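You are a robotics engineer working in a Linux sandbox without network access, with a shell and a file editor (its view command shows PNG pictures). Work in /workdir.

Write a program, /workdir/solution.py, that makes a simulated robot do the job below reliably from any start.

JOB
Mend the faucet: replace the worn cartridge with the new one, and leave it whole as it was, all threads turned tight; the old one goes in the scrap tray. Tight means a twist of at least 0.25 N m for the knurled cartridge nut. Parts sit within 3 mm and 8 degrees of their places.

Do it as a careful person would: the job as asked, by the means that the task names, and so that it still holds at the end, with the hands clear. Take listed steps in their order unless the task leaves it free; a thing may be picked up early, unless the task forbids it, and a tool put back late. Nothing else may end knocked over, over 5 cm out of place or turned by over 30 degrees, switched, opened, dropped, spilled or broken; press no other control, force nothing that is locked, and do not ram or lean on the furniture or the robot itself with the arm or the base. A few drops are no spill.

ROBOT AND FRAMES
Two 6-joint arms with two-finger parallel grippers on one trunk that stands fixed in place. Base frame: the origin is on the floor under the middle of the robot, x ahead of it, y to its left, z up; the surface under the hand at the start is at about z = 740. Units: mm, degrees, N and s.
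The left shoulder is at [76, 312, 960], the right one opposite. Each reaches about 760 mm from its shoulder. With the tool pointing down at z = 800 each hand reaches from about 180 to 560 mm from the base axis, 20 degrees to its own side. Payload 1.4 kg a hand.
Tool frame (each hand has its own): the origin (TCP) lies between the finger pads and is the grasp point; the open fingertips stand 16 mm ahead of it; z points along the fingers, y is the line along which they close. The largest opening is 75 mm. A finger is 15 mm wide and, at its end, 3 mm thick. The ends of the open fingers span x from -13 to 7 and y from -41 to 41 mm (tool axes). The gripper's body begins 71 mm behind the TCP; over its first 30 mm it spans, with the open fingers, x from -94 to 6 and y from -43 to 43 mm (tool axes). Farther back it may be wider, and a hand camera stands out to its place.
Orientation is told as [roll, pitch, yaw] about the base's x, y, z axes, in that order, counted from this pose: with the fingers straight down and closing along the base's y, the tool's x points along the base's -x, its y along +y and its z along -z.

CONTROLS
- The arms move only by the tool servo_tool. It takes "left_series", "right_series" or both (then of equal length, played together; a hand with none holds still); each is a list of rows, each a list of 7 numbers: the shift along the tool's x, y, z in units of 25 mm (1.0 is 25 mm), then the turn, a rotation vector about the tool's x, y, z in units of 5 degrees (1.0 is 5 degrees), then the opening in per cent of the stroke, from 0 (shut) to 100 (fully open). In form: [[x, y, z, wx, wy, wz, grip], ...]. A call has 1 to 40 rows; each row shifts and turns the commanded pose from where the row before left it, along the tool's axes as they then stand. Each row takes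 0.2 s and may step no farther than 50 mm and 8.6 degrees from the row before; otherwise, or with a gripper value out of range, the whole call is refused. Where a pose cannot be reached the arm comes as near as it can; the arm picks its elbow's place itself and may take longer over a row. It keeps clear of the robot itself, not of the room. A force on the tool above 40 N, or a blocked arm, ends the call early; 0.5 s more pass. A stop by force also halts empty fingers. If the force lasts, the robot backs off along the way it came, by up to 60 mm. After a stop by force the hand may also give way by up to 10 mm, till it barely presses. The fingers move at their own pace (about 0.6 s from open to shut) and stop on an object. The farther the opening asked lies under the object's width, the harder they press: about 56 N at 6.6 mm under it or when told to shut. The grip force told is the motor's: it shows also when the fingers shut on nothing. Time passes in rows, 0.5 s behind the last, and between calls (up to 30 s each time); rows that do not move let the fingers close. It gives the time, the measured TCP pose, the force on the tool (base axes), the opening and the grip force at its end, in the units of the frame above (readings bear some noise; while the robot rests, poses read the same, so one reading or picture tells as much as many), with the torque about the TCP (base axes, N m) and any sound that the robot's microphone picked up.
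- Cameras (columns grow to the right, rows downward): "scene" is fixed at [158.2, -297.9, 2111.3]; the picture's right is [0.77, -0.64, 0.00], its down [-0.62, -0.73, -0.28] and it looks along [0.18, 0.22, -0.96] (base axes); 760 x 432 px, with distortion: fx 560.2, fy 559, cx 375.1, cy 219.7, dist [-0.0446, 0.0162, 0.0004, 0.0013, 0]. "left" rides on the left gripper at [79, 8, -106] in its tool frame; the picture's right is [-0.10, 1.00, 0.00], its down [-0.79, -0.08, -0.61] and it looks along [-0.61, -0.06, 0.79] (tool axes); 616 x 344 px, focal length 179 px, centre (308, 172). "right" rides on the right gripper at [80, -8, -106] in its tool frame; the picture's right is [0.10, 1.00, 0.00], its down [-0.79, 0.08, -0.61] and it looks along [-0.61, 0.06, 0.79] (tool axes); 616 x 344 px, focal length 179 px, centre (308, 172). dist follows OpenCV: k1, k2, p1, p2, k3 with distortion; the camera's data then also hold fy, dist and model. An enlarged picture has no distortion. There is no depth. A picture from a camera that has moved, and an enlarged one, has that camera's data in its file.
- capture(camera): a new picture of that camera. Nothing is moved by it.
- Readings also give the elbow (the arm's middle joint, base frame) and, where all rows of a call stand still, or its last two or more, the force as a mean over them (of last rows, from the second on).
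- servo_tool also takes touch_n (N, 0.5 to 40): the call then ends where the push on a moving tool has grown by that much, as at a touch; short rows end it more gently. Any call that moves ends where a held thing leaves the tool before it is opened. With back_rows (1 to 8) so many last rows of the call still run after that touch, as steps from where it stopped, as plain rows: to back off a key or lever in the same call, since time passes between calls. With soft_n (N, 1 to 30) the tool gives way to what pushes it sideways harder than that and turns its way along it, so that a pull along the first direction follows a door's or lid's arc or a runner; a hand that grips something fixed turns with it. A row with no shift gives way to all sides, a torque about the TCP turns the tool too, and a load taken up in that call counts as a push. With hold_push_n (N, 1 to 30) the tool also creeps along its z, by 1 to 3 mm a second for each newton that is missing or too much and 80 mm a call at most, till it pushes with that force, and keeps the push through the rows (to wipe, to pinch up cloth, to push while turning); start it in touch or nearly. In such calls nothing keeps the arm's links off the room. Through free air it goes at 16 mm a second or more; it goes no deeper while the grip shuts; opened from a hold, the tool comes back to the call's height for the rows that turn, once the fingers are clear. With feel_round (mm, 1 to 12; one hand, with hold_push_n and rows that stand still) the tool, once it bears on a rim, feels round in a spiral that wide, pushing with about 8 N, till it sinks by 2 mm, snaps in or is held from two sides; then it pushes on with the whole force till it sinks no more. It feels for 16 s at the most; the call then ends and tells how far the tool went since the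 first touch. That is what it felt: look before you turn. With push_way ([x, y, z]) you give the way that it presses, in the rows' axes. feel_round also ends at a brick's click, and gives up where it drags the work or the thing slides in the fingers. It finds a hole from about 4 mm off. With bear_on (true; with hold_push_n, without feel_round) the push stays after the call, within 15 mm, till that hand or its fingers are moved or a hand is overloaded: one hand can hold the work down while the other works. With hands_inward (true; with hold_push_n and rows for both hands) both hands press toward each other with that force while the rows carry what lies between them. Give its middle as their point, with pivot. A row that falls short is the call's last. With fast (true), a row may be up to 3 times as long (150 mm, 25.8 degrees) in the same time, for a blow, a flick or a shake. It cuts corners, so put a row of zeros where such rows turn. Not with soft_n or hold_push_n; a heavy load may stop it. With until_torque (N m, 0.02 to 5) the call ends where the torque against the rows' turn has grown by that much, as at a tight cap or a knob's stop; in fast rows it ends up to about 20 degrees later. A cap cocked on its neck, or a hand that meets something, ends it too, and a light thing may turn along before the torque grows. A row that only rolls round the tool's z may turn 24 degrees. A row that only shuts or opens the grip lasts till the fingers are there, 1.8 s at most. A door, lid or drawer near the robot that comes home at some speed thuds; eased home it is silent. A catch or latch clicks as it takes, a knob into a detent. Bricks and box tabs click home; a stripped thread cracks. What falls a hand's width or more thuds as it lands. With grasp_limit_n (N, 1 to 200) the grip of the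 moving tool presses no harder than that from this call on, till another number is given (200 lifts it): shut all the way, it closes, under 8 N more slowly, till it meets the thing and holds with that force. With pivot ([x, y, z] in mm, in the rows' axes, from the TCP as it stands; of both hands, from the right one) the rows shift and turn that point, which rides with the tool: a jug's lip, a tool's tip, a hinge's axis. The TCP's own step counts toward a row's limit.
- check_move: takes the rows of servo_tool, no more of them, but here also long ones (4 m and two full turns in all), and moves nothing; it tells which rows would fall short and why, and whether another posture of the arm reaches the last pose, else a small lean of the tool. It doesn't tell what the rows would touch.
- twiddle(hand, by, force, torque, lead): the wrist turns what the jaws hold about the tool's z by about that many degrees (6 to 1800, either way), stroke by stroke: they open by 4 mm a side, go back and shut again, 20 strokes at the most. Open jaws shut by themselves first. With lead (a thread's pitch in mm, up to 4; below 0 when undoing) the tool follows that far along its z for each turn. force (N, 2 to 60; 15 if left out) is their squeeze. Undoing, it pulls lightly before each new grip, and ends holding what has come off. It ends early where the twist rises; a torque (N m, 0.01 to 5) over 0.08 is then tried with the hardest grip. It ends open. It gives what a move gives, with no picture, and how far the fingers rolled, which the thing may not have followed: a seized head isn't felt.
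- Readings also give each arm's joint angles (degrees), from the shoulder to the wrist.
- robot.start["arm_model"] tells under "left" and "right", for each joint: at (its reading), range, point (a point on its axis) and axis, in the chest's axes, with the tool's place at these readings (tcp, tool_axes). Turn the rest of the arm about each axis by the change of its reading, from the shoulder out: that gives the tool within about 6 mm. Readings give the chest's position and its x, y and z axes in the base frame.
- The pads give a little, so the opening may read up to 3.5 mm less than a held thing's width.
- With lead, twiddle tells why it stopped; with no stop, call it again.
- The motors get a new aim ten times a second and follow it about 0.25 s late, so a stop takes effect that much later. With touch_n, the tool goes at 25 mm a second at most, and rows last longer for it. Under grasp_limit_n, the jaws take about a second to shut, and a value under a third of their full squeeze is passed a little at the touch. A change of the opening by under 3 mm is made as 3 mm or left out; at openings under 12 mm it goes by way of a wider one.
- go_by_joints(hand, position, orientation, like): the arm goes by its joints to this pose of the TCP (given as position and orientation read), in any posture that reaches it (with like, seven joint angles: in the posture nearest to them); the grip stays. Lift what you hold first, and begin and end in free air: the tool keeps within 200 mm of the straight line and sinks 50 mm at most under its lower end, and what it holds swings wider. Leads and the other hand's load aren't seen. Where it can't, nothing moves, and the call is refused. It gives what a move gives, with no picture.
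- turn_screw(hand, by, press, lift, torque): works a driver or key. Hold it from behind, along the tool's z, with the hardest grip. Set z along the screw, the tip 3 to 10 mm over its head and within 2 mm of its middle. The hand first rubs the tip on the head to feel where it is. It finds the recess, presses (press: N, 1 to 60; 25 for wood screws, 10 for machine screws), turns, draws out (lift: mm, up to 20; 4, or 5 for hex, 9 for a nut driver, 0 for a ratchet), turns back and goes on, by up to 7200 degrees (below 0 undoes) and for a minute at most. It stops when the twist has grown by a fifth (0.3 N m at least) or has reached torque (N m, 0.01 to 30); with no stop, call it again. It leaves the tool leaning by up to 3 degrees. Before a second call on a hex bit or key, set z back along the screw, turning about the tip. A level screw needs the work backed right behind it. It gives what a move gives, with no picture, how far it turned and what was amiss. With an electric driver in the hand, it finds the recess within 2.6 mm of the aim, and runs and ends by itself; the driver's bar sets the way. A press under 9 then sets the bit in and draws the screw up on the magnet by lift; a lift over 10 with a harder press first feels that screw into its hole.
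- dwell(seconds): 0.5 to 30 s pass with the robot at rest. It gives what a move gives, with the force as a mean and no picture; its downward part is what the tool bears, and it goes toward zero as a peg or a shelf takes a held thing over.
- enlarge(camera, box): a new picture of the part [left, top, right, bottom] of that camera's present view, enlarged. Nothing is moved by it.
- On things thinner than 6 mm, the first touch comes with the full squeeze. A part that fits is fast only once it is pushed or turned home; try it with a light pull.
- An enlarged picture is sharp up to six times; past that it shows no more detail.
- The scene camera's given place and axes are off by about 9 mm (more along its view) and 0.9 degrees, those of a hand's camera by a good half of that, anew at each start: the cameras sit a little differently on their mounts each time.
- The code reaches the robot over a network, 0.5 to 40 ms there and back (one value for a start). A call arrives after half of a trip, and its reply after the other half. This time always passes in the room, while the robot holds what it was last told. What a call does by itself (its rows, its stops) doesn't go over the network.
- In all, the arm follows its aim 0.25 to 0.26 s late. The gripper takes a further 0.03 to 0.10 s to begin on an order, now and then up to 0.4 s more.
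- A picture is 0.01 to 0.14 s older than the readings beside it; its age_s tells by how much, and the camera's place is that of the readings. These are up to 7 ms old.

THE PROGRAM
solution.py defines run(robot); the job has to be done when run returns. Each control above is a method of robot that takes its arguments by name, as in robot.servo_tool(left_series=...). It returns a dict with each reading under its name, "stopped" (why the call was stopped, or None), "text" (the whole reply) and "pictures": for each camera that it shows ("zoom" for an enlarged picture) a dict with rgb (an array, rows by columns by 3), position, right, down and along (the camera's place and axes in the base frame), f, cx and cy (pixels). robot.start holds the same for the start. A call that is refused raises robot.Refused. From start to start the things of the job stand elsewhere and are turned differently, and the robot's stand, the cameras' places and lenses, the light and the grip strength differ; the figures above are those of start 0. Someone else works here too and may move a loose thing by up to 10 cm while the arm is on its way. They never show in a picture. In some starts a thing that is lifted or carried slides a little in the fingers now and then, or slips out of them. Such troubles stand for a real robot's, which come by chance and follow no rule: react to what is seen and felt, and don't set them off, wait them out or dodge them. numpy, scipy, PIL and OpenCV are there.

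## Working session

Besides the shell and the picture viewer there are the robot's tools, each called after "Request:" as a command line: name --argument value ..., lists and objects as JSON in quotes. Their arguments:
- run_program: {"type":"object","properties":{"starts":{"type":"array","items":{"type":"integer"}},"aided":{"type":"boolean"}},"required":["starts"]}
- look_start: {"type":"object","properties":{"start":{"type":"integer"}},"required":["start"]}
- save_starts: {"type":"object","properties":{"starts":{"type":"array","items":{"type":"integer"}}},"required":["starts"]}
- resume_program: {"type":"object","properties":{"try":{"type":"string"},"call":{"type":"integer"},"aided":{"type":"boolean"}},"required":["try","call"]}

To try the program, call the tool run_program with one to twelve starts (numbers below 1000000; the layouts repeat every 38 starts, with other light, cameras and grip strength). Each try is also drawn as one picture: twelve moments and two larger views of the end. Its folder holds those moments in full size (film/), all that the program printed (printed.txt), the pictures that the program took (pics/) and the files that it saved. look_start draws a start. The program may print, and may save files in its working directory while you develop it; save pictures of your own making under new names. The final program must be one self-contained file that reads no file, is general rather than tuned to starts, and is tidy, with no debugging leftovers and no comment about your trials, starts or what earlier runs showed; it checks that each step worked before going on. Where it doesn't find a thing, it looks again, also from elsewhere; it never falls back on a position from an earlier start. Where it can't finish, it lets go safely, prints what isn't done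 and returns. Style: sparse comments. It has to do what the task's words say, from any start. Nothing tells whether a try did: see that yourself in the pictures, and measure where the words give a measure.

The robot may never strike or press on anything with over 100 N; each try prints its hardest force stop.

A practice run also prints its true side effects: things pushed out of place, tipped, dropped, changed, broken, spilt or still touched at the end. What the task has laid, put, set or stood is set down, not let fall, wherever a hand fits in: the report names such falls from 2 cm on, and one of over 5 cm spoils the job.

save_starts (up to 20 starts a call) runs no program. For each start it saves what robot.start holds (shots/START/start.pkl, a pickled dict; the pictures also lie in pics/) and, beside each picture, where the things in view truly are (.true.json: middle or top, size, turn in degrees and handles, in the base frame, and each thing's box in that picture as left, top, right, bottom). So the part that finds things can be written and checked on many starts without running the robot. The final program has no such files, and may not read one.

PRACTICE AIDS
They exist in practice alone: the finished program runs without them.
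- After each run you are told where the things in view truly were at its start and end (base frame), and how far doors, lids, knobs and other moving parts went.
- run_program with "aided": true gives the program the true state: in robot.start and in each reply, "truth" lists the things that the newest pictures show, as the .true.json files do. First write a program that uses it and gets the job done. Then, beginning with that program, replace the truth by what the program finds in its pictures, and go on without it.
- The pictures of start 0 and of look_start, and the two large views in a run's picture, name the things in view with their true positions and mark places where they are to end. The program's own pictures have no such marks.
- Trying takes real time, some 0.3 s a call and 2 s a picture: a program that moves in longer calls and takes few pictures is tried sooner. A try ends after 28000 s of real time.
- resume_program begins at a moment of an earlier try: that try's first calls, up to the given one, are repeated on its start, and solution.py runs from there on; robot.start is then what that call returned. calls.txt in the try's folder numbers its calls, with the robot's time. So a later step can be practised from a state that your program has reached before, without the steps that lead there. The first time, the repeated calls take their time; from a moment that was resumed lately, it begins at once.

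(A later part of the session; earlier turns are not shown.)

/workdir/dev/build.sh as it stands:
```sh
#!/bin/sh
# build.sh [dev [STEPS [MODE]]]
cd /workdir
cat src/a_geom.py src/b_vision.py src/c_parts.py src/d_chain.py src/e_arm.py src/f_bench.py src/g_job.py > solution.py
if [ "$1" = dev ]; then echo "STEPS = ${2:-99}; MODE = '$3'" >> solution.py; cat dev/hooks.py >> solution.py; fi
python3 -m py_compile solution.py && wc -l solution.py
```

```bash
cd /workdir && cat src/f_bench.py
```

```text
# ---------------------------------------------------------------- the table from above

CELL = 5.0
GRID = np.mgrid[0:1000:CELL, -800:800:CELL].transpose(1, 2, 0)
LIFT = 80.0

# How far things may be from where they are thought to be.
FIXED = spread(0.2, 0.2, 0.01, 0.01, 0.01, 0.05)
MOUNTED = spread(0.6, 0.6, 1, 1.5, 1.5, 3)
STANDING = spread(4, 4, 0.4, 0.2, 0.2, 4)
LEANING = spread(3, 3, 2, 3, 3, 4)
MOVED = spread(9, 9, 0.4, 0.2, 0.2, 10)
FALLEN = spread(9, 9, 3, 6, 6, 10)
PERCHED = spread(4, 4, 4, 8, 8, 10)

# Poses for a part with the cost of each; `mounted` tells whether they are on the faucet.
Goal = namedtuple('Goal', 'poses costs mounted')


def cells(points):
    index = np.clip(np.rint((points[..., :2] - GRID[0, 0]) / CELL), 0, np.array(GRID.shape[:2]) - 1).astype(int)
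    return index[..., 0], index[..., 1]


def grown(image, radius):
    """A mask or height map widened by a radius, or narrowed by a negative one."""
    disc = cv2.getStructuringElement(cv2.MORPH_ELLIPSE, (2 * round(abs(radius) / CELL) + 1,) * 2)
    return (cv2.dilate if radius > 0 else cv2.erode)(image.astype(np.float32), disc).astype(image.dtype)


def top_view(picture, eye, level=0.0):
    return picture.colours(apply(inv(eye), np.dstack([GRID, np.full(GRID.shape[:2], TABLE + level)])))


def patches(picture, eye, thing):
    """Patches on the table that look like the thing, the likeliest first; each as its middle and its direction."""
    view = top_view(picture, eye, thing.level)
    gap = np.clip(thing.area / 300, 10, 22)
    count, labels = cv2.connectedComponents(grown(grown(view == thing.colour, gap), -gap).astype(np.uint8))
    found = []
    for patch in (labels == k for k in range(1, count)):
        size = patch.sum() * CELL ** 2 / thing.area
        if 0.2 < size < 4 and np.mean(view[grown(patch, 25) & ~grown(patch, 10)] == 'table') > 0.3:
            middle, (length, breadth), angle = cv2.minAreaRect(GRID[patch].astype(np.float32))
            far = 0 if thing.at is None else norm(middle - thing.T[:2, 3]) / 150
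            found.append((abs(np.log(size)) + far, np.array(middle), angle - 90 * (length > breadth)))
    return [patch[1:] for patch in sorted(found, key=lambda patch: patch[0])[:3]]


def has_colour(picture, thing, T):
    inner = (thing.points + np.random.default_rng(0).permutation(thing.points)) / 2
    return thing.colour == 'grey' or np.mean(picture.colours(apply(T, inner)) == thing.colour) > 0.15


def gaps(tools, points, ground):
    """How high the lowest of the points stays over the ground, at each pose of the tool."""
    found = [np.zeros(0)]
    for first in range(0, len(tools), 2000):
        T = tools[first:first + 2000]
        room = points @ T[:, :3, :3].transpose(0, 2, 1) + T[:, None, :3, 3]
        found.append((room[..., 2] - ground[cells(room)]).min(1))
    return np.concatenate(found)


class Bench:
    """What stands where, and how the hands get about and look at it."""

    def __init__(self, robot):
        self.robot, self.errors = robot, Errors()
        self.arms = [Arm(robot, side, self.errors) for side in ('left', 'right')]
        self.faucet = Thing('faucet', BODY, 'teal', 7000, 8, (90, 270, 0, 180))
        self.tray = Thing('scrap tray', TRAY, 'yellow', 13000, 12)
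        self.worn, self.new = cartridge('worn cartridge', 'brown'), cartridge('new cartridge', 'blue')
        side, over = (90, 0, 0), (180, 0, 0)
        self.nut = Part('nut', NUT, 'yellow', 1800, 10, width=47, tips=2, seat=94, mouth=104.5, capture=1.2, tumbles=[side, over])
        self.ring = Part('ring', RING, 'red', 850, 6, width=31.3, tips=2, seat=103, mouth=116, capture=1.3, tumbles=[side])
        self.dome = Part('dome', DOME, 'grey', 1100, 30, width=52.4, tips=3, seat=86, mouth=102.7, capture=1.0, tumbles=[side, over])
        self.lever = Part('lever', LEVER, 'grey', 2000, 22, (0, 180), width=29.4, tips=2, seat=120.5, mouth=138, capture=0.6,
                          tumbles=[(0, 0, 0), (0, 90, 0), (0, -90, 0), over], lean=-12, yaws=(90,), tilts=(12, 6, 0, -6, -12, -18))
        self.things = [self.faucet, self.tray, self.worn, self.new, self.nut, self.ring, self.dome, self.lever]
        for part in self.worn, self.nut, self.ring, self.dome, self.lever:
            part.base, part.at = self.faucet, upright((0, 0, part.seat))
        self.nut.at = raised(self.nut.at, -THREAD)
        self.lever.at = stepped(self.lever.at, (0, 0, 0, -3, 0, 0))
        self.clutter = np.full(GRID.shape[:2], TABLE + 1)
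        self.table_hues = {}
        for name, shot in robot.start['pictures'].items():
            picture = Picture(shot)
            pixels = picture.project(apply(inv(camera_pose(shot)), np.mgrid[250:650:10, -450:450:10, TABLE:TABLE + 1].reshape(3, -1).T))
            hues = picture.at(picture.hues, pixels[picture.shows(pixels)])
            self.table_hues[name] = np.median(np.vstack([hues[hues[:, 0] > 0.1], (0.2, -0.05)]), axis=0)
        self.scene_shift, self.lug_seen = np.zeros(3), False

    def standing(self):
        held = [arm.held for arm in self.arms]
        return [thing for thing in self.things if thing not in held and not thing.fallen and (thing.base or thing).at is not None]

    # -------- keeping clear

    def ground(self, skip=(), margin=10):
        """How high things stand on and near each cell."""
        heights = self.clutter.copy()
        for thing in self.standing():
            if thing not in skip and thing.base not in skip:
                points = apply(thing.T, thing.points)
                np.maximum.at(heights, cells(points), points[:, 2])
        return grown(heights, margin)

    def rate(self, arm, part, tools, mounted):
        """The cost of taking or leaving the part with the tool at each pose; infinite where that can't be done."""
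        flat = tools.reshape(-1, 4, 4)
        lean = np.degrees(np.arccos(np.clip(flat[:, 2, :3] @ tool_at((0, 0, 0), 0, part.lean)[2, :3], -1, 1)))
        costs = np.where(mounted & (lean > 28), np.inf, lean / 25)
        for height in 0, self.lift(part, mounted):
            joints, spare = arm.solve(raised(flat, height))
            costs += np.where(spare > 2.5, 8 / spare.clip(2.5, 30) + abs(joints - arm.joints).max(1) / 600, np.inf)
        near = np.isfinite(costs)
        for margin, cost in (25, 1.0), (10, 5.0), (5, np.inf):
            ground = self.ground([part, self.faucet] if mounted else [part], margin)
            near[near] = gaps(flat[near], hand_points(part.opening), ground) < -0.5
            costs[near] += cost
        return costs.reshape(tools.shape[:-2])

    @staticmethod
    def lift(part, mounted):
        return part.clear + 9 - part.seat if mounted else LIFT

    def spots(self, part, lie=np.eye(4)):
        """Bare places on the table for a part, the roomiest and nearest to the faucet first."""
        places = GRID[::8, ::8][self.ground([part])[::8, ::8] <= TABLE]
        poses = np.array([upright((*place, TABLE), yaw) for place in places if 280 < place[0] < 600 for yaw in range(0, 360, 30)])
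        poses = poses.reshape(-1, 4, 4) @ lie
        poses = poses[gaps(poses, part.points, self.ground([part], 25)) > -0.5]
        costs = np.linalg.norm(poses[:, :2, 3] - self.faucet.T[:2, 3], axis=1) / 400
        return Goal(poses, costs + 0.5 * (gaps(poses, part.points, self.ground([part], 60)) < -0.5), False)

    def route(self, arm, goal):
        """Joint angles between which the hand and its load keep clear of everything, from here to the goal."""
        points = hand_points(arm.width)
        if arm.held:
            points = np.vstack([points, apply(arm.grasp, arm.held.points)])
        ground = np.maximum(self.ground(), TABLE + 55)
        ends = arm.true([arm.joints, goal])
        at_ends = gaps(ends, points, ground)

        def is_clear(a, b, margin):
            tools = arm.true(np.linspace(a, b, int(abs(b - a).max() / 1.2) + 3))
            needed = np.full(len(tools), margin)
            for end, gap in zip(ends, at_ends):
                near = np.linalg.norm(tools[:, :2, 3] - end[:2, 3], axis=1) < (45 if gap > 2 else 8)
                needed[near] = np.minimum(needed[near], gap - 2)
            return np.all(gaps(tools, points, ground) >= needed)

        def stops(T):
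            inward = (arm.chain.points[0] - T[:3, 3]) * (1, 1, 0)
            joints, spare = arm.solve([shifted(T, inward / norm(inward) * back + UP * up) for back in (0, 60, 130) for up in (0, 25, 70, 130)])
            return joints[spare > 1]

        for margin in 20.0, 8.0:
            firsts = [q for q in stops(ends[0]) if is_clear(arm.joints, q, margin)]
            lasts = [q for q in stops(ends[1]) if is_clear(q, goal, margin)]
            ways = [[arm.joints, a, b, goal] for a in [arm.joints, *firsts] for b in [goal, *lasts]]
            for way in sorted(ways, key=lambda way: np.sqrt(np.linalg.norm(np.diff(way, axis=0), axis=1)).sum()):
                if is_clear(way[1], way[2], margin):
                    return way
        raise Trouble('there is no clear way for the hand')

    def park(self, arm):
        if norm(arm.joints - arm.home) > 6:
            self.swing(arm, arm.home)

    def travel(self, arm, T):
        (goal,), (spare,) = arm.solve(T)
        if spare < 0:
            raise Trouble('the arm cannot reach that far')
        for other in self.arms:
            if other is not arm:
                self.park(other)
        self.swing(arm, goal)

    def swing(self, arm, goal):
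        arm.anchor()
        way, path = self.route(arm, goal), []
        for a, b in zip(way, way[1:]):
            tools = arm.true(np.linspace(a, b, 9))
            length = 8 * max(max(norm(s[:3]) / 38, norm(s[3:]) / 6.5) for s in map(between, tools, tools[1:]))
            path += [a + (b - a) * s for s in eased(length) if length > 0.01]
        arm.follow(path or [goal])
        if arm.stopped or norm(arm.lag) > 20:
            arm.lose_track()
            raise Trouble('the arm was held up on its way')

    # -------- seeing

    def shoot(self, arm, points, margin=8.0):
        points = padded(points, margin)
        if arm.held:
            points = np.vstack([points, apply(arm.tool @ arm.grasp, arm.held.points * 1.2)])
        picture = arm.picture(points)
        picture.table_hue = self.table_hues[arm.side]
        arm.cover_fingers(picture)
        return picture

    def shape_of(self, thing, without=None):
        return thing.shape + [Placed(piece, part.at) for part in self.standing() if part.base is thing and part is not without
                              for piece in part.shape]

    def solids(self, arm, thing, T):
        """What may hide a thing at T from the camera."""
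        back = inv(arm.eye)
        found = [(other.shape, back @ other.T) for other in self.standing()
                 if thing not in (other, other.base) and norm(other.T[:2, 3] - T[:2, 3]) < 130]
        return found + [(arm.held.shape, inv(arm.camera) @ arm.grasp)] if arm.held not in (None, thing) else found

    def sway(self, arm, thing, T):
        """How a thing at T seems to move with each of the errors."""
        sway = np.zeros((6, 30))
        sway[:, arm.index] = jacobian(lambda change: inv(arm.true(arm.joints, change)[0]) @ T, 12)
        sway[:, -6:] = np.kron(np.eye(2), T[:3, :3].T) * (self.faucet in (thing, thing.base))
        return sway

    def sight(self, arm, picture, thing, poses, own, least=0.4, favour=0.0):
        """Fit the thing to the picture near one of the poses, with the spread `own`; this also corrects the arm.

        The first pose is given up only for one that fits better by `favour`.
        """
        fits = []
        for T in poses:
            sway, prior, axes = self.sway(arm, thing, T), inv(arm.eye) @ T, np.kron(np.eye(2), T[:3, :3])
            cov = sway @ self.errors.cov @ sway.T + axes.T @ own @ axes
            fit = locate(picture, self.shape_of(thing), prior, cov, self.solids(arm, thing, T))
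            if not thing.fallen or has_colour(picture, thing, fit.T):
                fits.append((fit, sway, cov, prior))
        if not fits:
            return False
        fit, sway, cov, prior = max(fits, key=lambda item: item[0].score + favour * (item is fits[0]))
        if fit.score < least or fit.count < 20:
            return False
        self.errors.cov[-6:, -6:] += own * (thing is self.faucet)
        self.errors.learn(sway, cov, between(prior, fit.T), fit.cov)
        x, y, *_, yaw = self.errors.mean[-6:]
        self.errors.mean[-6:] = 0
        if self.faucet.seen_by:
            self.faucet.at = pose((x, y, 0)) @ self.faucet.at @ upright((0, 0, 0), yaw)
        if thing.base:
            thing.at = inv(thing.base.T) @ arm.eye @ fit.T
        else:
            thing.put(arm.eye @ fit.T, arm)
        return True

    def sight_held(self, arm, picture):
        """Measure how the part lies in the fingers; it may have slid along the pads or swung between them."""
        part, prior = arm.held, inv(arm.camera) @ arm.grasp
        J = jacobian(lambda step: stepped(pose((-3, 0, 8)), step) @ pose((3, 0, -8)) @ arm.grasp, 6)
        others = self.solids(arm, part, arm.tool)
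        near, far = (locate(picture, part.shape, prior, J @ spread(*sigmas) @ J.T, others)
                     for sigmas in ((1.5, 0.6, 1.5, 0.7, 3, 1.5), (5, 0.7, 6, 0.8, 9, 3)))
        fit = far if far.score > near.score + 0.04 else near
        if fit.score > 0.35:
            arm.grasp = arm.camera @ fit.T
        return fit.score > 0.35

    def look(self, arm, thing, heights=(0,), room=8.0):
        """Look at a thing where it is thought to be, and at the part in the hand."""
        base = thing.base or thing
        points = [apply(other.T, other.points) for other in self.standing() if base in (other, other.base)]
        sway = self.sway(arm, base, base.T)[:3]
        picture = self.shoot(arm, np.vstack(points), room + 2 * np.sqrt(np.diag(sway @ self.errors.cov @ sway.T).max()))
        if arm.held and not self.sight_held(arm, picture):
            raise Trouble(f'the {arm.held.name} cannot be made out in the fingers')
        own = FIXED if base is self.faucet else STANDING if base.flat else LEANING
        seen = self.sight(arm, picture, base, [base.T], own)
        if seen and thing.base:
            seen = self.sight(arm, picture, thing, [raised(thing.T, height) for height in heights], MOUNTED, favour=0.05)
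        return picture if seen else None

    def view(self, place, arms, level=30.0, shun=()):
        """Bring a hand's camera over a place, at a yaw unlike those to shun. Returns the arm."""
        yaws, tilts, aways = np.reshape(np.meshgrid(range(-120, 121, 15), (0, -15, -30, -45), (130, 200, 300)), (3, -1))
        tools = np.array([tool_at((*place[:2], TABLE + level), yaw, tilt) @ pose((0, 0, -away)) for yaw, tilt, away in zip(yaws, tilts, aways)])
        clear = gaps(tools, hand_points(75), np.maximum(self.ground(margin=35), TABLE + 60)) > 25
        for yaw in shun:
            clear &= abs(yaws - yaw) > 35
        options = []
        for arm in arms:
            joints, spare = arm.solve(tools)
            costs = abs(joints - arm.joints).max(1) / 150 - tilts / 30 + aways / 50 + 8 / spare.clip(2, 30)
            costs[~clear | (spare < 4)] = np.inf
            options.append((costs.min(), arm, tools[costs.argmin()]))
        cost, arm, tool = min(options, key=lambda option: option[0])
        if np.isfinite(cost):
            self.travel(arm, tool)
            return arm

    def overview(self):
        """The scene camera's picture and pose, with the arms drawn back and blanked out."""
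        for arm in self.arms:
            self.park(arm)
        height, width = self.robot.start['pictures']['scene']['rgb'].shape[:2]
        shot = self.robot.enlarge(camera='scene', box=[0, 0, width, height])['pictures']['zoom']
        picture, eye = Picture(shot), shifted(camera_pose(shot), self.scene_shift)
        picture.table_hue = self.table_hues['scene']
        for arm in self.arms:
            picture.cover(apply(inv(eye), padded(apply(arm.tool, hand_points(75)), 25)))
            for end in arm.chain.points[0], apply(arm.tool, (-44, 0, -220)):
                picture.cover(apply(inv(eye), padded(np.array([arm.elbow, end]), 75)))
        return picture, eye

    def places_for(self, thing):
        """Where to look for a thing: where it was, where the scene camera shows its like, then all over the table."""
        if thing.at is not None:
            yield thing.T[:2, 3]
        yield from (middle for middle, _ in patches(*self.overview(), thing))
        yield from itertools.product((520, 340), (250, 450, 50, -150, -350))

    def find(self, thing, arms=None):
        """Find a thing with a hand's camera."""
        self.lug_seen &= thing is not self.new
        if thing.fallen and norm(thing.T[:2, 3] - self.faucet.T[:2, 3]) < 60 and self.find_perched(thing):
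            return
        for place in self.places_for(thing):
            level = 75 if thing is self.faucet else 30
            arm = self.view(place, arms or self.arms, level) or self.view(place, self.arms, level)
            if arm and self.find_near(arm, thing, place, level):
                return
        raise Trouble(f'the {thing.name} was not found')

    def find_near(self, arm, thing, place, level):
        if thing.seen_by and norm(thing.T[:2, 3] - place) < 20:
            picture = self.shoot(arm, apply(thing.T, thing.points), 25)
            if self.sight(arm, picture, thing, [thing.T], MOVED if thing.flat else FALLEN, 0.5):
                return True
        for middle, yaw in patches(self.shoot(arm, np.array([(*place, TABLE)]), 170), arm.eye, thing):
            if norm(middle - place) > 60 and self.view(middle, [arm], level):
                place = middle
            poses, tumbled = thing.lies(middle, yaw), thing.tumbled(middle, yaw)
            points = np.vstack([apply(T, thing.points) for T in poses + tumbled])
            picture = self.shoot(arm, points, 40 if thing is self.faucet else 20)
            if not thing.fallen and self.sight(arm, picture, thing, poses, MOVED, 0.5 if tumbled else 0.4):
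                return True
            if tumbled and self.sight(arm, picture, thing, poses + tumbled, FALLEN, 0.45):
                return True
        return False

    def find_perched(self, part):
        """Look for a fallen part on the faucet."""
        arm = self.view(self.faucet.T[:3, 3], [self.faucet.seen_by], 125)
        picture = arm and self.look(arm, self.faucet, room=30)
        if not picture:
            return False
        leans = [(0, 0, 0), (18, 0, 0), (-18, 0, 0), (0, 18, 0), (0, -18, 0)]
        poses = [pose(self.faucet.T[:3, 3] + UP * z, lean) @ upright((0, 0, 0), yaw_of(part.T))
                 for z in np.arange(part.seat + 2, part.clear + 4, 9) for lean in leans]
        if not self.sight(arm, picture, part, poses, PERCHED, 0.5):
            return False
        part.base, part.at = self.faucet, inv(self.faucet.T) @ part.T
        return True

    def find_lug(self, part):
        """The stem tells a cartridge's yaw but for quarter turns; see on which side the lug stands out."""
        arm, shun = part.seen_by, []
        probes = np.mgrid[-1.5:1.6:1, 18.3:19.5:0.5, 27:34.5:1].reshape(3, -1).T
        while tilt_of(part.T) < 10 and len(shun) < 4:
            picture = self.look(arm, part)
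            if not picture:
                break
            shares = []
            for quarter in range(4):
                T = inv(arm.eye) @ stepped(part.T, (0, 0, 0, 0, 0, 90 * quarter))
                points = apply(T, probes)
                rays = probes - inv(T)[:3, 3]
                along = probes[:, None] + (rays / np.linalg.norm(rays, axis=1)[:, None])[:, None] * np.arange(-50, 51)[:, None]
                seen = picture.colours(points[~BARREL.contains(along, -0.7).any(1)])
                shares.append(np.sum(seen == part.colour) / (np.sum(seen != '') + 8))
            if max(shares) > 0.55 and sorted(shares)[-2] < 0.25:
                part.at = stepped(part.T, (0, 0, 0, 0, 0, 90 * np.argmax(shares)))
                return True
            shun.append(yaw_of(arm.tool @ pose(turn=TOOL_DOWN)))
            if not self.view(part.T[:3, 3], [arm], shun=shun):
                break
        return False

    def survey(self):
        for arm in self.arms:
            self.park(arm)
            arm.fingers(75)
            arm.find_camera()
        picture, eye = self.overview()
        self.chart(picture, eye)
        found = patches(picture, eye, self.faucet)
        if found:
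            self.faucet.at = self.faucet.lies(*found[0])[0]
        self.find(self.faucet)
        if found and norm(self.faucet.T[:2, 3] - found[0][0]) < 80:
            self.scene_shift[:2] = self.faucet.T[:2, 3] - found[0][0]
        eye = shifted(eye, self.scene_shift)
        for thing in self.tray, self.new:
            found = patches(picture, eye, thing)
            if found:
                thing.at = thing.lies(*found[0])[0]
            else:
                self.find(thing)
        for thing in self.standing():
            picture.cover(apply(inv(eye) @ thing.T, padded(thing.points, 12)))
        self.chart(picture, eye)

    def chart(self, picture, eye):
        """Map what else stands about: low clutter, and large tall things such as the leaflet."""
        view = top_view(picture, eye)
        tall = grown(grown(grown(view == 'grey', 25), -80), 60)
        depth = np.zeros(GRID.shape[:2])
        for row in range(1, len(depth)):
            depth[row] = (depth[row - 1] + CELL) * tall[row]
        specks = ~grown(grown(view != 'table', -5), 5)
        self.clutter = TABLE + np.where(specks, 0, np.where(np.isin(view, ('grey', 'green')), 35.0, 1.0))
        self.clutter = np.where(tall, TABLE + np.minimum(3 * depth, 235), self.clutter)
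        self.clutter[GRID[..., 0] < 145] = TABLE + 200
```

```bash
cd /workdir && cat src/g_job.py dev/hooks.py
```

```text
# ---------------------------------------------------------------- the job

class Mender(Bench):

    def holder(self, part):
        return next((arm for arm in self.arms if arm.held is part), None)

    def plan(self, part, goal):
        """An arm and a grasp that bring the part to the goal; else those for a stop on the table, with that stop."""
        def best(costs):
            arm = min(self.arms, key=lambda arm: costs[arm].min(initial=np.inf))
            return (arm, part.grasps[costs[arm].argmin()]) if np.isfinite(costs[arm]).any() else None

        def rated(arm, goal, able=True):
            costs = np.full((len(goal.poses), len(part.grasps)), np.inf)
            able = able & np.ones(len(part.grasps), bool)
            costs[:, able] = self.rate(arm, part, goal.poses[:, None] @ part.grasps[able], goal.mounted) + goal.costs[:, None]
            return costs

        start = {arm: rated(arm, Goal(part.T[None], np.zeros(1), bool(part.base)))[0] for arm in self.arms}
        choice = best({arm: start[arm] + rated(arm, goal, np.isfinite(start[arm])).min(0, initial=np.inf) for arm in self.arms})
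        if choice:
            return *choice, None
        stops = self.spots(part, part.lie)
        finish = {arm: rated(arm, goal).min(0, initial=np.inf) for arm in self.arms}
        onward = np.min([(rated(arm, stops, np.isfinite(finish[arm])) + finish[arm]).min(1) for arm in self.arms], axis=0)
        stops = Goal(stops.poses[np.isfinite(onward)], onward[np.isfinite(onward)], False)
        choice = best({arm: start[arm] + rated(arm, stops, np.isfinite(start[arm])).min(0, initial=np.inf) for arm in self.arms})
        if not choice:
            raise Trouble(f'no hand can bring the {part.name} where it has to go')
        return *choice, stops

    def take(self, part, goal):
        """Pick the part up in a way that suits the goal, changing hands or grips on the table if need be."""
        for _ in range(12):
            arm = self.holder(part)
            if arm:
                if np.isfinite(self.rate(arm, part, goal.poses @ inv(arm.grasp), goal.mounted)).any():
                    return arm
                self.set_down(arm, self.spots(part))
            if not (part.base or part.seen_by):
                self.find(part)
            if part is self.new and goal.mounted and not self.lug_seen:
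                self.lug_seen = not part.base and self.find_lug(part)
                if not self.lug_seen:
                    self.move_aside(part)
                    continue
            arm, grasp, stops = self.plan(part, goal)
            if not part.base and part.seen_by is not arm:
                self.find(part, [arm])
            elif self.pick(arm, part, grasp) and stops:
                self.set_down(arm, stops)
        raise Trouble(f'the {part.name} could not be picked up')

    def close_on(self, arm, part, grasp, lift):
        """Come down on the part, looking on the way, and shut the fingers. Returns whether they hold it."""
        arm.fingers(part.opening)
        self.travel(arm, raised(part.T @ grasp, lift))
        if not self.look(arm, part):
            if part.base:
                part.lose(part.T)
            part.seen_by = None
            return False
        arm.move(raised(part.T @ grasp, lift))
        arm.move(raised(part.T @ grasp, 6), 10)
        if not arm.stopped and arm.lag[2] > -8 and self.look(arm, part):
            arm.move(part.T @ grasp, 5)
            arm.settle(1.2)
            if not arm.stopped and norm(arm.lag) < 3:
                arm.fingers(0)
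                if abs(arm.width - part.width) < 2.5:
                    arm.relax()
                    return True
                arm.fingers(part.opening)
        arm.relax()
        arm.rise((part.T @ grasp)[2, 3] + lift - arm.aimed[2, 3])
        return False

    def pick(self, arm, part, grasp):
        lift = max(20.0, part.clear + 9 - part.at[2, 3]) if part.base else LIFT
        if not self.close_on(arm, part, grasp, lift):
            return False
        arm.held, arm.grasp = part, inv(grasp)
        start, joints = arm.aimed, arm.aim
        arm.rise(lift, 6, free=False)
        # The joints are soft: a push fit lets go only when the command is well beyond the hand.
        for pull in range(12, 0 if part is self.nut else 90, 12):
            if arm.stopped or arm.lag[2] < 15:
                break
            arm.ramp(arm.aim + arm.lead + (arm.aim - joints) * pull / lift, 6)
        if arm.tool[2, 3] < start[2, 3] + lift - 15:
            arm.relax()
            arm.move(start, 6, free=False)
            self.let_go(arm, lift)
            raise Trouble(f'the {part.name} does not come off')
        part.base = None
        arm.ramp(arm.aim + arm.lead)
        return True

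    def let_go(self, arm, lift):
        part = arm.held
        arm.relax()
        arm.held = None
        arm.fingers(part.opening)
        arm.rise(lift)

    def lower(self, arm, T):
        """Put the held part down at T, by touch."""
        part, tool = arm.held, T @ inv(arm.grasp)
        arm.move(raised(tool, LIFT))
        arm.move(raised(tool, 8), 10)
        arm.move(raised(tool, -7), 3, free=False)
        for _ in range(5):
            if arm.stopped or arm.lag[2] < -5:
                break
            arm.rise(-5, 3, free=False)
        found = arm.tool @ arm.grasp
        if abs(found[2, 3] - T[2, 3]) > 12:
            arm.relax()
            arm.move(raised(tool, LIFT))
            raise Trouble(f'the {part.name} found no footing')
        part.put(pose((*found[:2, 3], T[2, 3]), T[:3, :3]), arm)
        self.let_go(arm, LIFT)

    def hover(self, arm, goal):
        """Carry the held part over the best of the goal's poses, and return that."""
        part = arm.held
        costs = goal.costs + self.rate(arm, part, goal.poses @ inv(arm.grasp), goal.mounted)
        if not np.isfinite(costs).any():
            raise Trouble(f'the hand cannot bring the {part.name} there')
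        T = goal.poses[costs.argmin()]
        self.travel(arm, raised(T @ inv(arm.grasp), self.lift(part, goal.mounted)))
        return T

    def set_down(self, arm, goal):
        part = arm.held
        for _ in range(6):
            T = self.hover(arm, goal)
            footprint = np.zeros(GRID.shape[:2], bool)
            footprint[cells(apply(T, part.points))] = True
            footprint = grown(footprint, 20)
            points = np.c_[GRID[footprint], np.full(footprint.sum(), TABLE)]
            picture = self.shoot(arm, points)
            self.sight_held(arm, picture)
            picture.cover(apply(inv(arm.camera) @ arm.grasp, padded(part.points, 3)))
            if np.sum(~np.isin(picture.colours(apply(inv(arm.eye), points)), ('', 'table'))) <= 4:
                self.lower(arm, T)
                if not self.look(arm, part):
                    part.lose(part.T)
                    self.find(part)
                return
            goal = goal._replace(costs=np.where(np.linalg.norm(goal.poses[:, :3, 3] - T[:3, 3], axis=1) < 60, np.inf, goal.costs))
        raise Trouble(f'there is no room to set the {part.name} down')

    def move_aside(self, part):
        self.set_down(self.take(part, self.spots(part)), self.spots(part))

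    def put_aside(self, part):
        if part.fallen:
            self.find(part)
        if part.base or self.holder(part) or not part.flat or tilt_of(part.T) > 45:
            self.move_aside(part)

    def in_tray(self):
        poses = [self.tray.T @ upright((0, y, 4), yaw) @ self.worn.lie for y in (0, -15, 15) for yaw in range(0, 360, 30)]
        return Goal(np.array(poses), np.repeat([0, 0.7, 0.7], 12), False)

    def scrap(self):
        worn = self.worn
        for _ in range(6):
            if worn.fallen:
                self.find(worn)
            if not self.holder(worn) and np.all(abs(apply(inv(self.tray.T) @ worn.T, worn.points)[:, :2]) < (52, 67)):
                return
            arm = self.take(worn, self.in_tray())
            if self.tray.seen_by is not arm:
                self.find(self.tray, [arm])
                continue
            place = inv(self.tray.T) @ self.hover(arm, self.in_tray())
            if not self.look(arm, self.tray):
                self.tray.seen_by = None
                continue
            self.lower(arm, self.tray.T @ place)
            if not self.look(arm, worn):
                worn.lose(worn.T)
        raise Trouble('the worn cartridge could not be brought to the tray')

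    # -------- the nut

    def stroke(self, arm):
        """A lean of the hand, and the yaws between which it can work the nut."""
        yaws, options, ground = np.arange(-150, 151, 5), [], self.ground([self.faucet])
        for tilt in 0, -5, -10, -15, -20:
            tools = np.array([self.at_nut(yaw, tilt) for yaw in yaws])
            able = np.all([arm.solve(raised(tools, height))[1] > 4 for height in (-12, 16)], axis=0)
            able &= gaps(tools, hand_points(75), ground) > 5
            for run in np.split(yaws, np.flatnonzero(np.diff(able)) + 1):
                middle = (run[0] + run[-1]) / 2
                if able[yaws == run[0]] and arm.solve(self.at_nut(middle, tilt, True))[1] > 2:
                    reach = min(126, run[-1] - run[0])
                    options.append((reach + 3 * tilt, tilt, middle - reach / 2, middle + reach / 2))
        if not options:
            raise Trouble('the hand has no room to turn the nut')
        return max(options)[1:]

    def at_nut(self, yaw, tilt, clear=False):
        height = self.nut.clear + 9 if clear else self.nut.at[2, 3]
        return upright(self.faucet.T[:3, 3] + UP * height, yaw) @ self.nut.grasp(0, tilt)

    @contextmanager
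    def round_nut(self, arm):
        """Keep the open fingers down round the nut. Gives the lean of the hand and the ends of its stroke."""
        tilt, low, high = self.stroke(arm)
        middle = (low + high) / 2
        arm.fingers(70)
        self.travel(arm, self.at_nut(middle, tilt, True))
        if not self.look(arm, self.nut, (0, -3, 3)):
            raise Trouble('the nut is not seen on the faucet')
        arm.move(self.at_nut(middle, tilt, True))
        try:
            arm.move(self.at_nut(middle, tilt), 10)
            yield tilt, low, high
        finally:
            arm.relax()
            if not arm.held:
                arm.fingers(70)
            self.face_nut(arm, middle)
            arm.rise(self.at_nut(middle, tilt, True)[2, 3] - arm.aimed[2, 3], 6, free=False)

    def face_nut(self, arm, yaw):
        arm.turn(self.faucet.T[:3, 3], wrap(yaw - yaw_of(arm.aimed @ pose(turn=TOOL_DOWN))))

    def grip_nut(self, arm, yaw, tilt, look, squeeze=200):
        arm.fingers(70)
        self.face_nut(arm, yaw)
        arm.anchor()
        if look:
            self.look(arm, self.faucet)
        arm.move(self.at_nut(yaw, tilt))
        arm.settle(1.5)
        arm.fingers(0, squeeze)
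        if abs(arm.width - self.nut.width) > 2.5:
            raise Trouble('the fingers missed the nut')
        arm.relax()

    def screw(self, arm, angle, step, rise=0.0, twist=np.inf):
        """Turn the gripped nut by steps, till the twist is reached. Returns the greatest twist and how far the hand rose."""
        before, most, count = arm.tool, 0.0, int(np.ceil(abs(angle) / step))
        for index in range(count):
            arm.turn(self.faucet.T[:3, 3], angle / count, 0 if index else rise)
            most = max(most, arm.twist)
            if most > twist or arm.stopped:
                break
        height = self.nut.at[2, 3] + PITCH * yaw_of(arm.tool @ inv(before)) / 360
        self.nut.at[2, 3] = np.clip(height, self.nut.seat - THREAD, self.nut.seat + 0.5)
        rose = arm.tool[2, 3] - before[2, 3]
        arm.relax()
        return most, rose

    def unscrew(self):
        """Turn the nut back under a light pull, till it comes up with the hand."""
        arm = self.faucet.seen_by
        with self.round_nut(arm) as (tilt, low, high):
            for count in range(int(7 * 360 / (high - low))):
                self.grip_nut(arm, low, tilt, count % 3 == 0)
                if self.screw(arm, high - low, 180, 16)[1] > 7:
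                    arm.held, arm.grasp, self.nut.base = self.nut, inv(self.nut.grasp(0, tilt)), None
                    return
        raise Trouble('the nut does not come loose')

    def take_nut_off(self):
        if self.nut.base and not self.holder(self.nut) and self.nut.at[2, 3] < self.nut.seat + 1:
            self.unscrew()
        self.put_aside(self.nut)

    def tighten(self):
        """Run the nut down with a light grip, which cannot overdo it; then pull it tight by small steps."""
        arm = self.faucet.seen_by
        with self.round_nut(arm) as (tilt, low, high):
            for count in range(int(7 * 360 / (high - low))):
                self.grip_nut(arm, high, tilt, count % 3 == 0, 36)
                if self.screw(arm, low - high, 21, -10, 0.25)[0] > 0.25:
                    self.grip_nut(arm, (low + high) / 2, tilt, True)
                    if self.screw(arm, -24, 1.5, 0, 0.55)[0] > 0.42:
                        return
        raise Trouble('the nut does not get tight')

    # -------- putting together

    def seats(self, part):
        if part in (self.new, self.lever):
            yaws = np.array([yaw_of(self.new.at) if part is self.lever else 0])
        else:
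            yaws = np.arange(0, 360, 15)
        poses = np.array([self.faucet.T @ upright((0, 0, part.seat), yaw) for yaw in yaws])
        return Goal(poses, 4.0 * (yaws != 0) * (part in (self.ring, self.dome)), True)

    def offset(self, arm, seat):
        """Where the foot of the held part is, from its seat."""
        return (inv(self.faucet.T @ seat) @ arm.tool @ arm.grasp)[:3, 3]

    def bring(self, arm, seat, place, turn=(0, 0, 0), step=5.0, free=True):
        arm.move(self.faucet.T @ seat @ pose(place, turn) @ inv(arm.grasp), step, free=free)

    def see_faucet(self, arm):
        if not self.look(arm, self.faucet):
            raise Trouble('the faucet is not seen')

    def enter(self, arm, seat):
        """Start the held part into its fit, by light touches round the place where it seems to belong."""
        part = arm.held
        mouth = part.mouth - part.seat
        spots = np.mgrid[-5:5.1:0.25, -5:5.1:0.25].reshape(2, -1).T
        sight = (inv(self.faucet.T @ seat) @ arm.eye)[:2, 3]
        # The camera tells less well along its line of sight than across it.
        away = np.square(spots @ sight / norm(sight) / 1.0) + np.square(spots @ (sight[1], -sight[0]) / norm(sight) / 0.55)
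        belief = np.exp(-away / 2) + 0.05 * np.exp(-away / 10)
        catches = 1 / (1 + np.exp((np.linalg.norm(spots[:, None] - spots, axis=2) - part.capture) / 0.2))
        for count in range(30):
            aim = spots[np.argmax(catches @ belief)]
            self.bring(arm, seat, (*aim, mouth + 4))
            if count % 3 == 0:
                self.see_faucet(arm)
                self.bring(arm, seat, (*aim, mouth + 4))
            arm.settle(1.0)
            self.bring(arm, seat, (*aim, mouth - 9), step=3, free=False)
            reached = self.offset(arm, seat)
            if reached[2] < mouth - 4:
                return reached[:2]
            belief *= 1 - 0.85 * catches[np.argmin(np.linalg.norm(spots - reached[:2], axis=1))]
        raise Trouble(f'the {part.name} does not go in')

    def ease_home(self, arm, seat, place):
        """Press the held part down to its seat, rocking it where it sticks and turning it till a lug drops in."""
        part = arm.held
        rocks = [(0, 0, 0), (3, 0, 0), (-3, 0, 0), (0, 3, 0), (0, -3, 0), (0, 0, 4), (0, 0, -4)]
        if part is self.new:
            rocks[1:1] = [(0, 0, 9), (0, 0, -9), (0, 0, 20), (0, 0, -20)]
        for depth, rock in [(10, rocks[0])] + [(24, rock) for rock in rocks]:
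            self.bring(arm, seat, (*place, -depth), rock, free=False)
            if self.offset(arm, seat)[2] < 3:
                return
        raise Trouble(f'the {part.name} sticks short of its seat')

    def snap(self, arm, most):
        """Press harder and harder, till the dome is heard to snap on or the fingers slide."""
        height = arm.tool[2, 3]
        for force in range(9, most + 1, 3):
            if 'snap' in arm.heard or arm.stopped or arm.tool[2, 3] < height - 9:
                break
            arm.press(force)
        arm.relax()

    def press_dome(self, arm):
        """Push the dome home with the fingertips on its top rim, where they cannot slide off."""
        tool = self.dome.T @ pose((0, 0, 32), arm.grasp[:3, :3].T) @ pose((-5, 0, -17))
        arm.fingers(34)
        arm.move(raised(tool, 5), 10)
        arm.settle(1.0)
        arm.move(raised(tool, -5), 4, free=False)
        self.snap(arm, 42)
        arm.rise(30)
        if 'snap' not in arm.heard:
            raise Trouble('the dome does not snap on')

    def fit(self, part):
        """Put a part on the faucet, and see that it sits there."""
        if part.base or part.fallen or self.holder(part):
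            self.put_aside(part)
            self.lug_seen = False
        goal = self.seats(part)
        arm = self.take(part, goal)
        seat = inv(self.faucet.T) @ self.hover(arm, goal)
        high, arm.heard = self.lift(part, True), ''
        try:
            self.see_faucet(arm)
            self.bring(arm, seat, (0, 0, high))
            self.ease_home(arm, seat, self.enter(arm, seat))
            if part is self.dome:
                self.snap(arm, 27)
        except Trouble:
            arm.relax()
            arm.rise(high - self.offset(arm, seat)[2], 6, free=False)
            raise
        part.base, part.at = self.faucet, seat
        self.let_go(arm, high)
        if not self.look(arm, part, (0, 4, 8)):
            part.lose(part.T)
            raise Trouble(f'the {part.name} is not seen on the faucet')
        off = between(seat, part.at)
        if off[2] > 2.8 or norm(off[3:5]) > 7 or abs(off[5]) > 7:
            raise Trouble(f'the {part.name} does not sit right')
        if part is self.dome and 'snap' not in arm.heard:
            self.press_dome(arm)
        if part is self.dome:
            self.look(arm, self.new)

    def steps(self):
        return [('find the faucet, the new cartridge and the tray', self.survey),
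                *[(f'take the {part.name} off', partial(self.put_aside, part)) for part in (self.lever, self.dome, self.ring)],
                ('take the nut off', self.take_nut_off),
                ('put the worn cartridge in the scrap tray', self.scrap),
                *[(f'fit the {part.name}', partial(self.fit, part)) for part in (self.new, self.nut)],
                ('tighten the nut', self.tighten),
                *[(f'fit the {part.name}', partial(self.fit, part)) for part in (self.ring, self.dome, self.lever)]]

    def stand_back(self):
        for arm in self.arms:
            if arm.held:
                self.set_down(arm, self.spots(arm.held))
        for arm in self.arms:
            self.park(arm)


def attempt(robot, name, step):
    for _ in range(6):
        try:
            step()
            return True
        except (Trouble, robot.Refused) as trouble:
            print(f'{name}: {trouble}')
    return False


def run(robot):
    mender = Mender(robot)
    steps = mender.steps()
    while steps and attempt(robot, *steps[0]):
        steps.pop(0)
    if not attempt(robot, 'stand back', mender.stand_back):
        steps.append(('take the hands clear', None))
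    print('Not done: ' + '; '.join(name for name, _ in steps) if steps else 'The faucet is mended.')


# ================================================================ development only
import time as _time, functools as _ft, traceback as _tb, pickle as _pk
np.set_printoptions(precision=2, suppress=True, linewidth=220)
_LOG = open('log.txt', 'w'); _S = dict(calls=0, pics=0, truth={}, t=0, n=0, t0=_time.time(), depth=0)
def _log(*a):
    print(f"[{_S['calls']:4d} {_S['t']:6.1f}]" + ' ' * _S['depth'], *a, file=_LOG, flush=True)
def _p(T):
    return 'None' if T is None else f'({T[0,3]:.1f},{T[1,3]:.1f},{T[2,3]:.1f} y{yaw_of(T):.1f} t{tilt_of(T):.1f})'
def _tp(T):
    D = T @ pose(turn=TOOL_DOWN); return _p(D)
class _Robot:
    def __init__(s, r): s.r = r; s.start = r.start; s.Refused = r.Refused
    def __getattr__(s, name):
        f = getattr(s.r, name)
        def g(**k):
            _S['calls'] += 1
            try: d = f(**k)
            except s.r.Refused as e:
                _log('REFUSED', name, e); raise
            _S['t'] = d.get('time_s', _S['t'])
            for a in 'left', 'right': _S.setdefault('force', {})[a] = d.get(a + '_wrist_force')
            if name == 'enlarge': _S['pics'] += 1; _S['shot'] = d['pictures']['zoom']
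            for t in d.get('truth', []):
                if 'centre' in t: _S['truth'][t['name']] = t
            if d.get('stopped'): _log('STOP', d['stopped'][:110])
            for l in d['text'].split('\n'):
                if l.startswith('heard') or 'short' in l: _log('TEXT', l[:200])
            return d
        return g
_NAMES = {'nut': 'knurled cartridge nut', 'ring': 'heat limit ring', 'dome': 'faucet dome', 'lever': 'faucet lever'}
def _true(name):
    t = _S['truth'].get(_NAMES.get(name, name))
    return '' if not t else f"TRUE {t['centre'][:2]} foot {t['foot_top_z'][0]} y{wrap(t['yaw'] + 180):.0f} t{t['tilt']}"
def _wrap(cls, name, fmt):
    f = getattr(cls, name)
    def g(self, *a, **k):
        _S['depth'] += 1
        try: r = f(self, *a, **k)
        except Trouble as e:
            _S['depth'] -= 1; _log(name, 'TROUBLE', e); raise
        _S['depth'] -= 1
        _log(name, fmt(self, r, *a, **k)); return r
    setattr(cls, name, g)
_locate0 = locate; _FITS = []
def locate(picture, shape, prior, cov, others=(), keep=3):
    fit = _locate0(picture, shape, prior, cov, others, keep); _FITS.append((fit, picture, shape, prior, cov, others)); return fit
def _best(tag):
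    fit, pic, shape, prior, cov, others = max(_FITS, key=lambda f: f[0].score); n = len(_FITS); _FITS.clear()
    e = outline(pic, shape, fit.T, others)
    _S.setdefault('draw', []).append((_S['calls'], tag, fit.score, pic.project(apply(fit.T, e[:, :3])).astype(np.float32), fit.T, prior, cov))
    return f'n{n} score {fit.score:.2f} match {fit.match:.2f} cnt {fit.count:.0f} d{between(prior, fit.T)}'
_wrap(Arm, 'find_camera', lambda s, r: f'{s.side} {_best("fingers")}')
_wrap(Bench, 'sight', lambda s, r, arm, pic, th, *a: f'{arm.side[0]} {th.name} {r} {_best(th.name)} -> {_p(th.T) if th.at is not None else None} {_true(th.name)}')
_wrap(Bench, 'sight_held', lambda s, r, arm, pic: f'{arm.held.name} {r} {_best("held")} -> {_p(arm.tool @ arm.grasp)} {_true(arm.held.name)}')
_wrap(Bench, 'travel', lambda s, r, arm, T: f'{arm.side[0]} {_tp(T)} err {(arm.tool - T)[:3, 3]}')
_wrap(Bench, 'find', lambda s, r, th, *a: f'{th.name} flat {th.flat} base {th.base is not None}')
_wrap(Bench, 'find_lug', lambda s, r, th: f'{r} {_p(th.T)} {_true(th.name)}')
_wrap(Bench, 'survey', lambda s, r: f'shift {s.scene_shift} tray {_p(s.tray.T)} new {_p(s.new.T)}')
_wrap(Mender, 'plan', lambda s, r, part, goal: f'{part.name} {r[0].side} {_tp(part.T @ r[1])} stops {r[2] is not None}')
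_wrap(Mender, 'close_on', lambda s, r, arm, part, *a: f'{part.name} {r} w {arm.width} tool {_tp(arm.tool)}')
_wrap(Mender, 'pick', lambda s, r, arm, part, g: f'{part.name} {r}')
_wrap(Mender, 'lower', lambda s, r, arm, T: f'{_p(T)}')
_wrap(Mender, 'stroke', lambda s, r, arm: f'{r}')
_wrap(Mender, 'screw', lambda s, r, arm, *a: f'{a} twist {r[0]:.2f} rose {r[1]:.1f} w {arm.width} {_S.pop("tw", "")} {_true("nut")}')
_wrap(Mender, 'bring', lambda s, r, arm, seat, place, *a, **k: f'{np.array(place)} {a} -> {s.offset(arm, seat)}')
_wrap(Mender, 'enter', lambda s, r, arm, seat: f'{arm.held.name} {r}')
_wrap(Mender, 'fit', lambda s, r, part: f'{part.name} at {_p(part.at)} {_true(part.name)} stem {yaw_of(s.new.at):.1f} {_true(s.new.name)}')
_wrap(Mender, 'tighten', lambda s, r: f'{_true("nut")}')
_wrap(Arm, 'press', lambda s, r, f: f'{f} z {s.tool[2, 3]:.1f} F {_S["force"][s.side]} w {s.width}')
_turn0 = Arm.turn
def _turn(s, *a, **k):
    _turn0(s, *a, **k)
    if s.grip == 0: _S['tw'] = _S.get('tw', '') + f'{s.twist:.2f} '.lstrip('0')
Arm.turn = _turn
_ramp0 = Arm.ramp
def _ramp(s, c, step=25.0):
    _ramp0(s, c, step)
    if step == 6: _log(f'pull lag {s.true(s.command)[0][2, 3] - s.tool[2, 3]:.0f} z {s.tool[2, 3]:.1f} F {_S["force"][s.side]}')
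Arm.ramp = _ramp
_settle0 = Arm.settle
def _settle(s, w):
    a, n = norm(s.lag), _S['calls']; _settle0(s, w); _S.setdefault('settle', []).append((_S['calls'], w, a, norm(s.lag), _S['calls'] - n))
Arm.settle = _settle
_follow0 = Arm.follow
def _follow(s, path, free=True):
    a = s.joints.copy(); play = s.play.copy()
    _follow0(s, path, free)
    _S.setdefault('moves', []).append(dict(call=_S['calls'], side=s.side, start=a, path=np.array(path), lead=s.lead.copy(), end=s.joints.copy(), free=free, held=s.held.name if s.held else None, stopped=bool(s.stopped), play=play, grip=s.grip))
Arm.follow = _follow
_chart0 = Bench.chart
def _chart(s, pic, eye):
    _chart0(s, pic, eye); _S['clutter'] = s.clutter
Bench.chart = _chart
_steps0 = Mender.steps
def _steps(s):
    _S['m'] = s
    def mark(name, f):
        def g():
            _log('=====', name); f()
        return g
    steps = [(n, mark(n, f)) for n, f in _steps0(s)]
    if 'views' in MODE:
        def views():
            V = _S.setdefault('views', [])
            things = {t.name: t.T for t in s.standing()}
            pic, eye = s.overview(); V.append(('scene', _S['calls'], eye, pic.covered, pic.table_hue, things))
            for part in s.dome, s.lever:
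                place = part.T[:2, 3] + (30, -40); arm = s.view(place, s.arms)
                pic = s.shoot(arm, np.array([(*place, TABLE)]), 170); V.append((part.name, _S['calls'], arm.eye, pic.covered, pic.table_hue, things))
        steps.insert(6, ('views', mark('views', views)))
    return steps[:STEPS]
Mender.steps = _steps
_run0 = run
def run(robot):
    try: _run0(_Robot(robot))
    except Exception:
        _log(_tb.format_exc()); print(_tb.format_exc()[-700:])
    m = _S.get('m')
    if m: _log('play', m.arms[0].play, 'errors', m.errors.mean[:6], m.errors.mean[12:18])
    _pk.dump({k: _S.get(k) for k in ('draw', 'clutter', 'moves', 'settle', 'views')}, open('dbg.pkl', 'wb'))
    print(f"calls {_S['calls']} pics {_S['pics']} real {_time.time() - _S['t0']:.0f} cpu {_time.process_time():.0f}")
```

```bash
cd /workdir && sh dev/build.sh dev 99 && cat /tmp/smoke.py | head -60 && timeout 300 python3 /tmp/smoke.py 2>&1 | tail -20
```

```text
1759 solution.py
import pickle,os,numpy as np
os.chdir('/tmp')
g={}; exec(open('/workdir/solution.py').read(),g)
class R: 
    start=pickle.load(open('/workdir/shots/10/start.pkl','rb')); Refused=KeyError
m=g['Mender'](R); up=g['upright']
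m.clutter[:]=740
import time
for xy in (525,130),(525,330),(425,330),(475,130),(425,180):
    m.faucet.put(up((*xy,740),0)); m.tray.put(up((500,-250,740),0)); m.new.put(up((520,-60,740),30))
    print(xy, m.stroke(m.arms[0]))
    for p in m.lever,m.dome,m.ring,m.nut,m.worn:
        t=time.time(); a,gr,st=m.plan(p,m.spots(p)); print('  ',p.name,a.side,g['_tp'](p.T@gr),st is not None,round(time.time()-t,1),end='')
    print()
for yaw in range(0,360,45):
    m.new.put(up((520,20,740),yaw)@m.new.resting((90,0,0)))
    try: t=time.time(); a,gr,st=m.plan(m.new,m.spots(m.new)); print(yaw,m.new.flat,a.side,g['_tp'](m.new.T@gr),st is not None,round(time.time()-t,1))
    except Exception as e: print(yaw,e)
(525, 130) (-15, np.float64(-83.0), np.float64(43.0))
   lever left (525.0,128.8,879.2 y90.0 t9.0) False 0.2   dome left (525.0,127.0,845.0 y90.0 t0.0) False 0.7   ring left (525.0,127.0,861.0 y90.0 t0.0) False 0.7   nut left (525.0,127.0,846.0 y90.0 t0.0) False 0.6   worn cartridge left (525.0,127.0,857.5 y90.0 t0.0) False 0.4
(525, 330) (-5, np.float64(-58.0), np.float64(68.0))
   lever left (525.0,326.4,879.8 y90.0 t9.0) False 0.2   dome left (525.8,327.1,845.0 y105.0 t0.0) False 1.1   ring left (525.8,327.1,861.0 y105.0 t0.0) False 1.2   nut left (525.8,327.1,846.0 y105.0 t0.0) False 1.1   worn cartridge left (525.8,327.1,857.5 y105.0 t0.0) False 0.7
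(425, 330) (0, np.float64(-60.5), np.float64(65.5))
   lever left (425.0,326.4,879.8 y90.0 t9.0) False 0.2   dome left (423.5,327.4,845.0 y60.0 t0.0) False 1.4   ring left (423.5,327.4,861.0 y60.0 t0.0) False 1.9   nut left (423.5,327.4,846.0 y60.0 t0.0) False 1.7   worn cartridge left (423.5,327.4,857.5 y60.0 t0.0) False 1.1
(475, 130) (0, np.float64(-85.5), np.float64(40.5))
   lever left (475.0,127.2,879.3 y90.0 t3.0) False 0.2   dome left (474.2,127.1,845.0 y75.0 t0.0) False 1.6   ring left (474.2,127.1,861.0 y75.0 t0.0) False 1.6   nut left (474.2,127.1,846.0 y75.0 t0.0) False 1.3   worn cartridge left (474.2,127.1,857.5 y75.0 t0.0) False 0.8
(425, 180) (0, np.float64(-80.5), np.float64(45.5))
   lever left (425.0,176.4,879.8 y90.0 t9.0) False 0.2   dome left (422.9,177.9,845.0 y45.0 t0.0) False 1.2   ring left (422.9,177.9,861.0 y45.0 t0.0) False 1.8   nut left (422.9,177.9,846.0 y45.0 t0.0) False 1.6   worn cartridge left (422.9,177.9,857.5 y45.0 t0.0) False 1.0
0 True right (519.8,1.6,760.3 y90.0 t50.0) False 0.3
45 True right (524.5,12.3,765.2 y135.0 t15.0) True 21.1
90 True left (522.8,21.5,763.7 y2.7 t24.8) True 20.8
135 True left (524.8,27.4,765.2 y-135.0 t15.0) True 20.1
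180 True left (520.2,37.3,761.7 y-90.0 t40.0) False 0.3
225 True left (507.9,32.4,761.7 y-45.0 t40.0) False 0.3
270 True right (501.6,20.2,760.3 y-0.0 t50.0) False 0.3
315 True right (507.6,7.9,761.7 y45.0 t40.0) False 0.4
```

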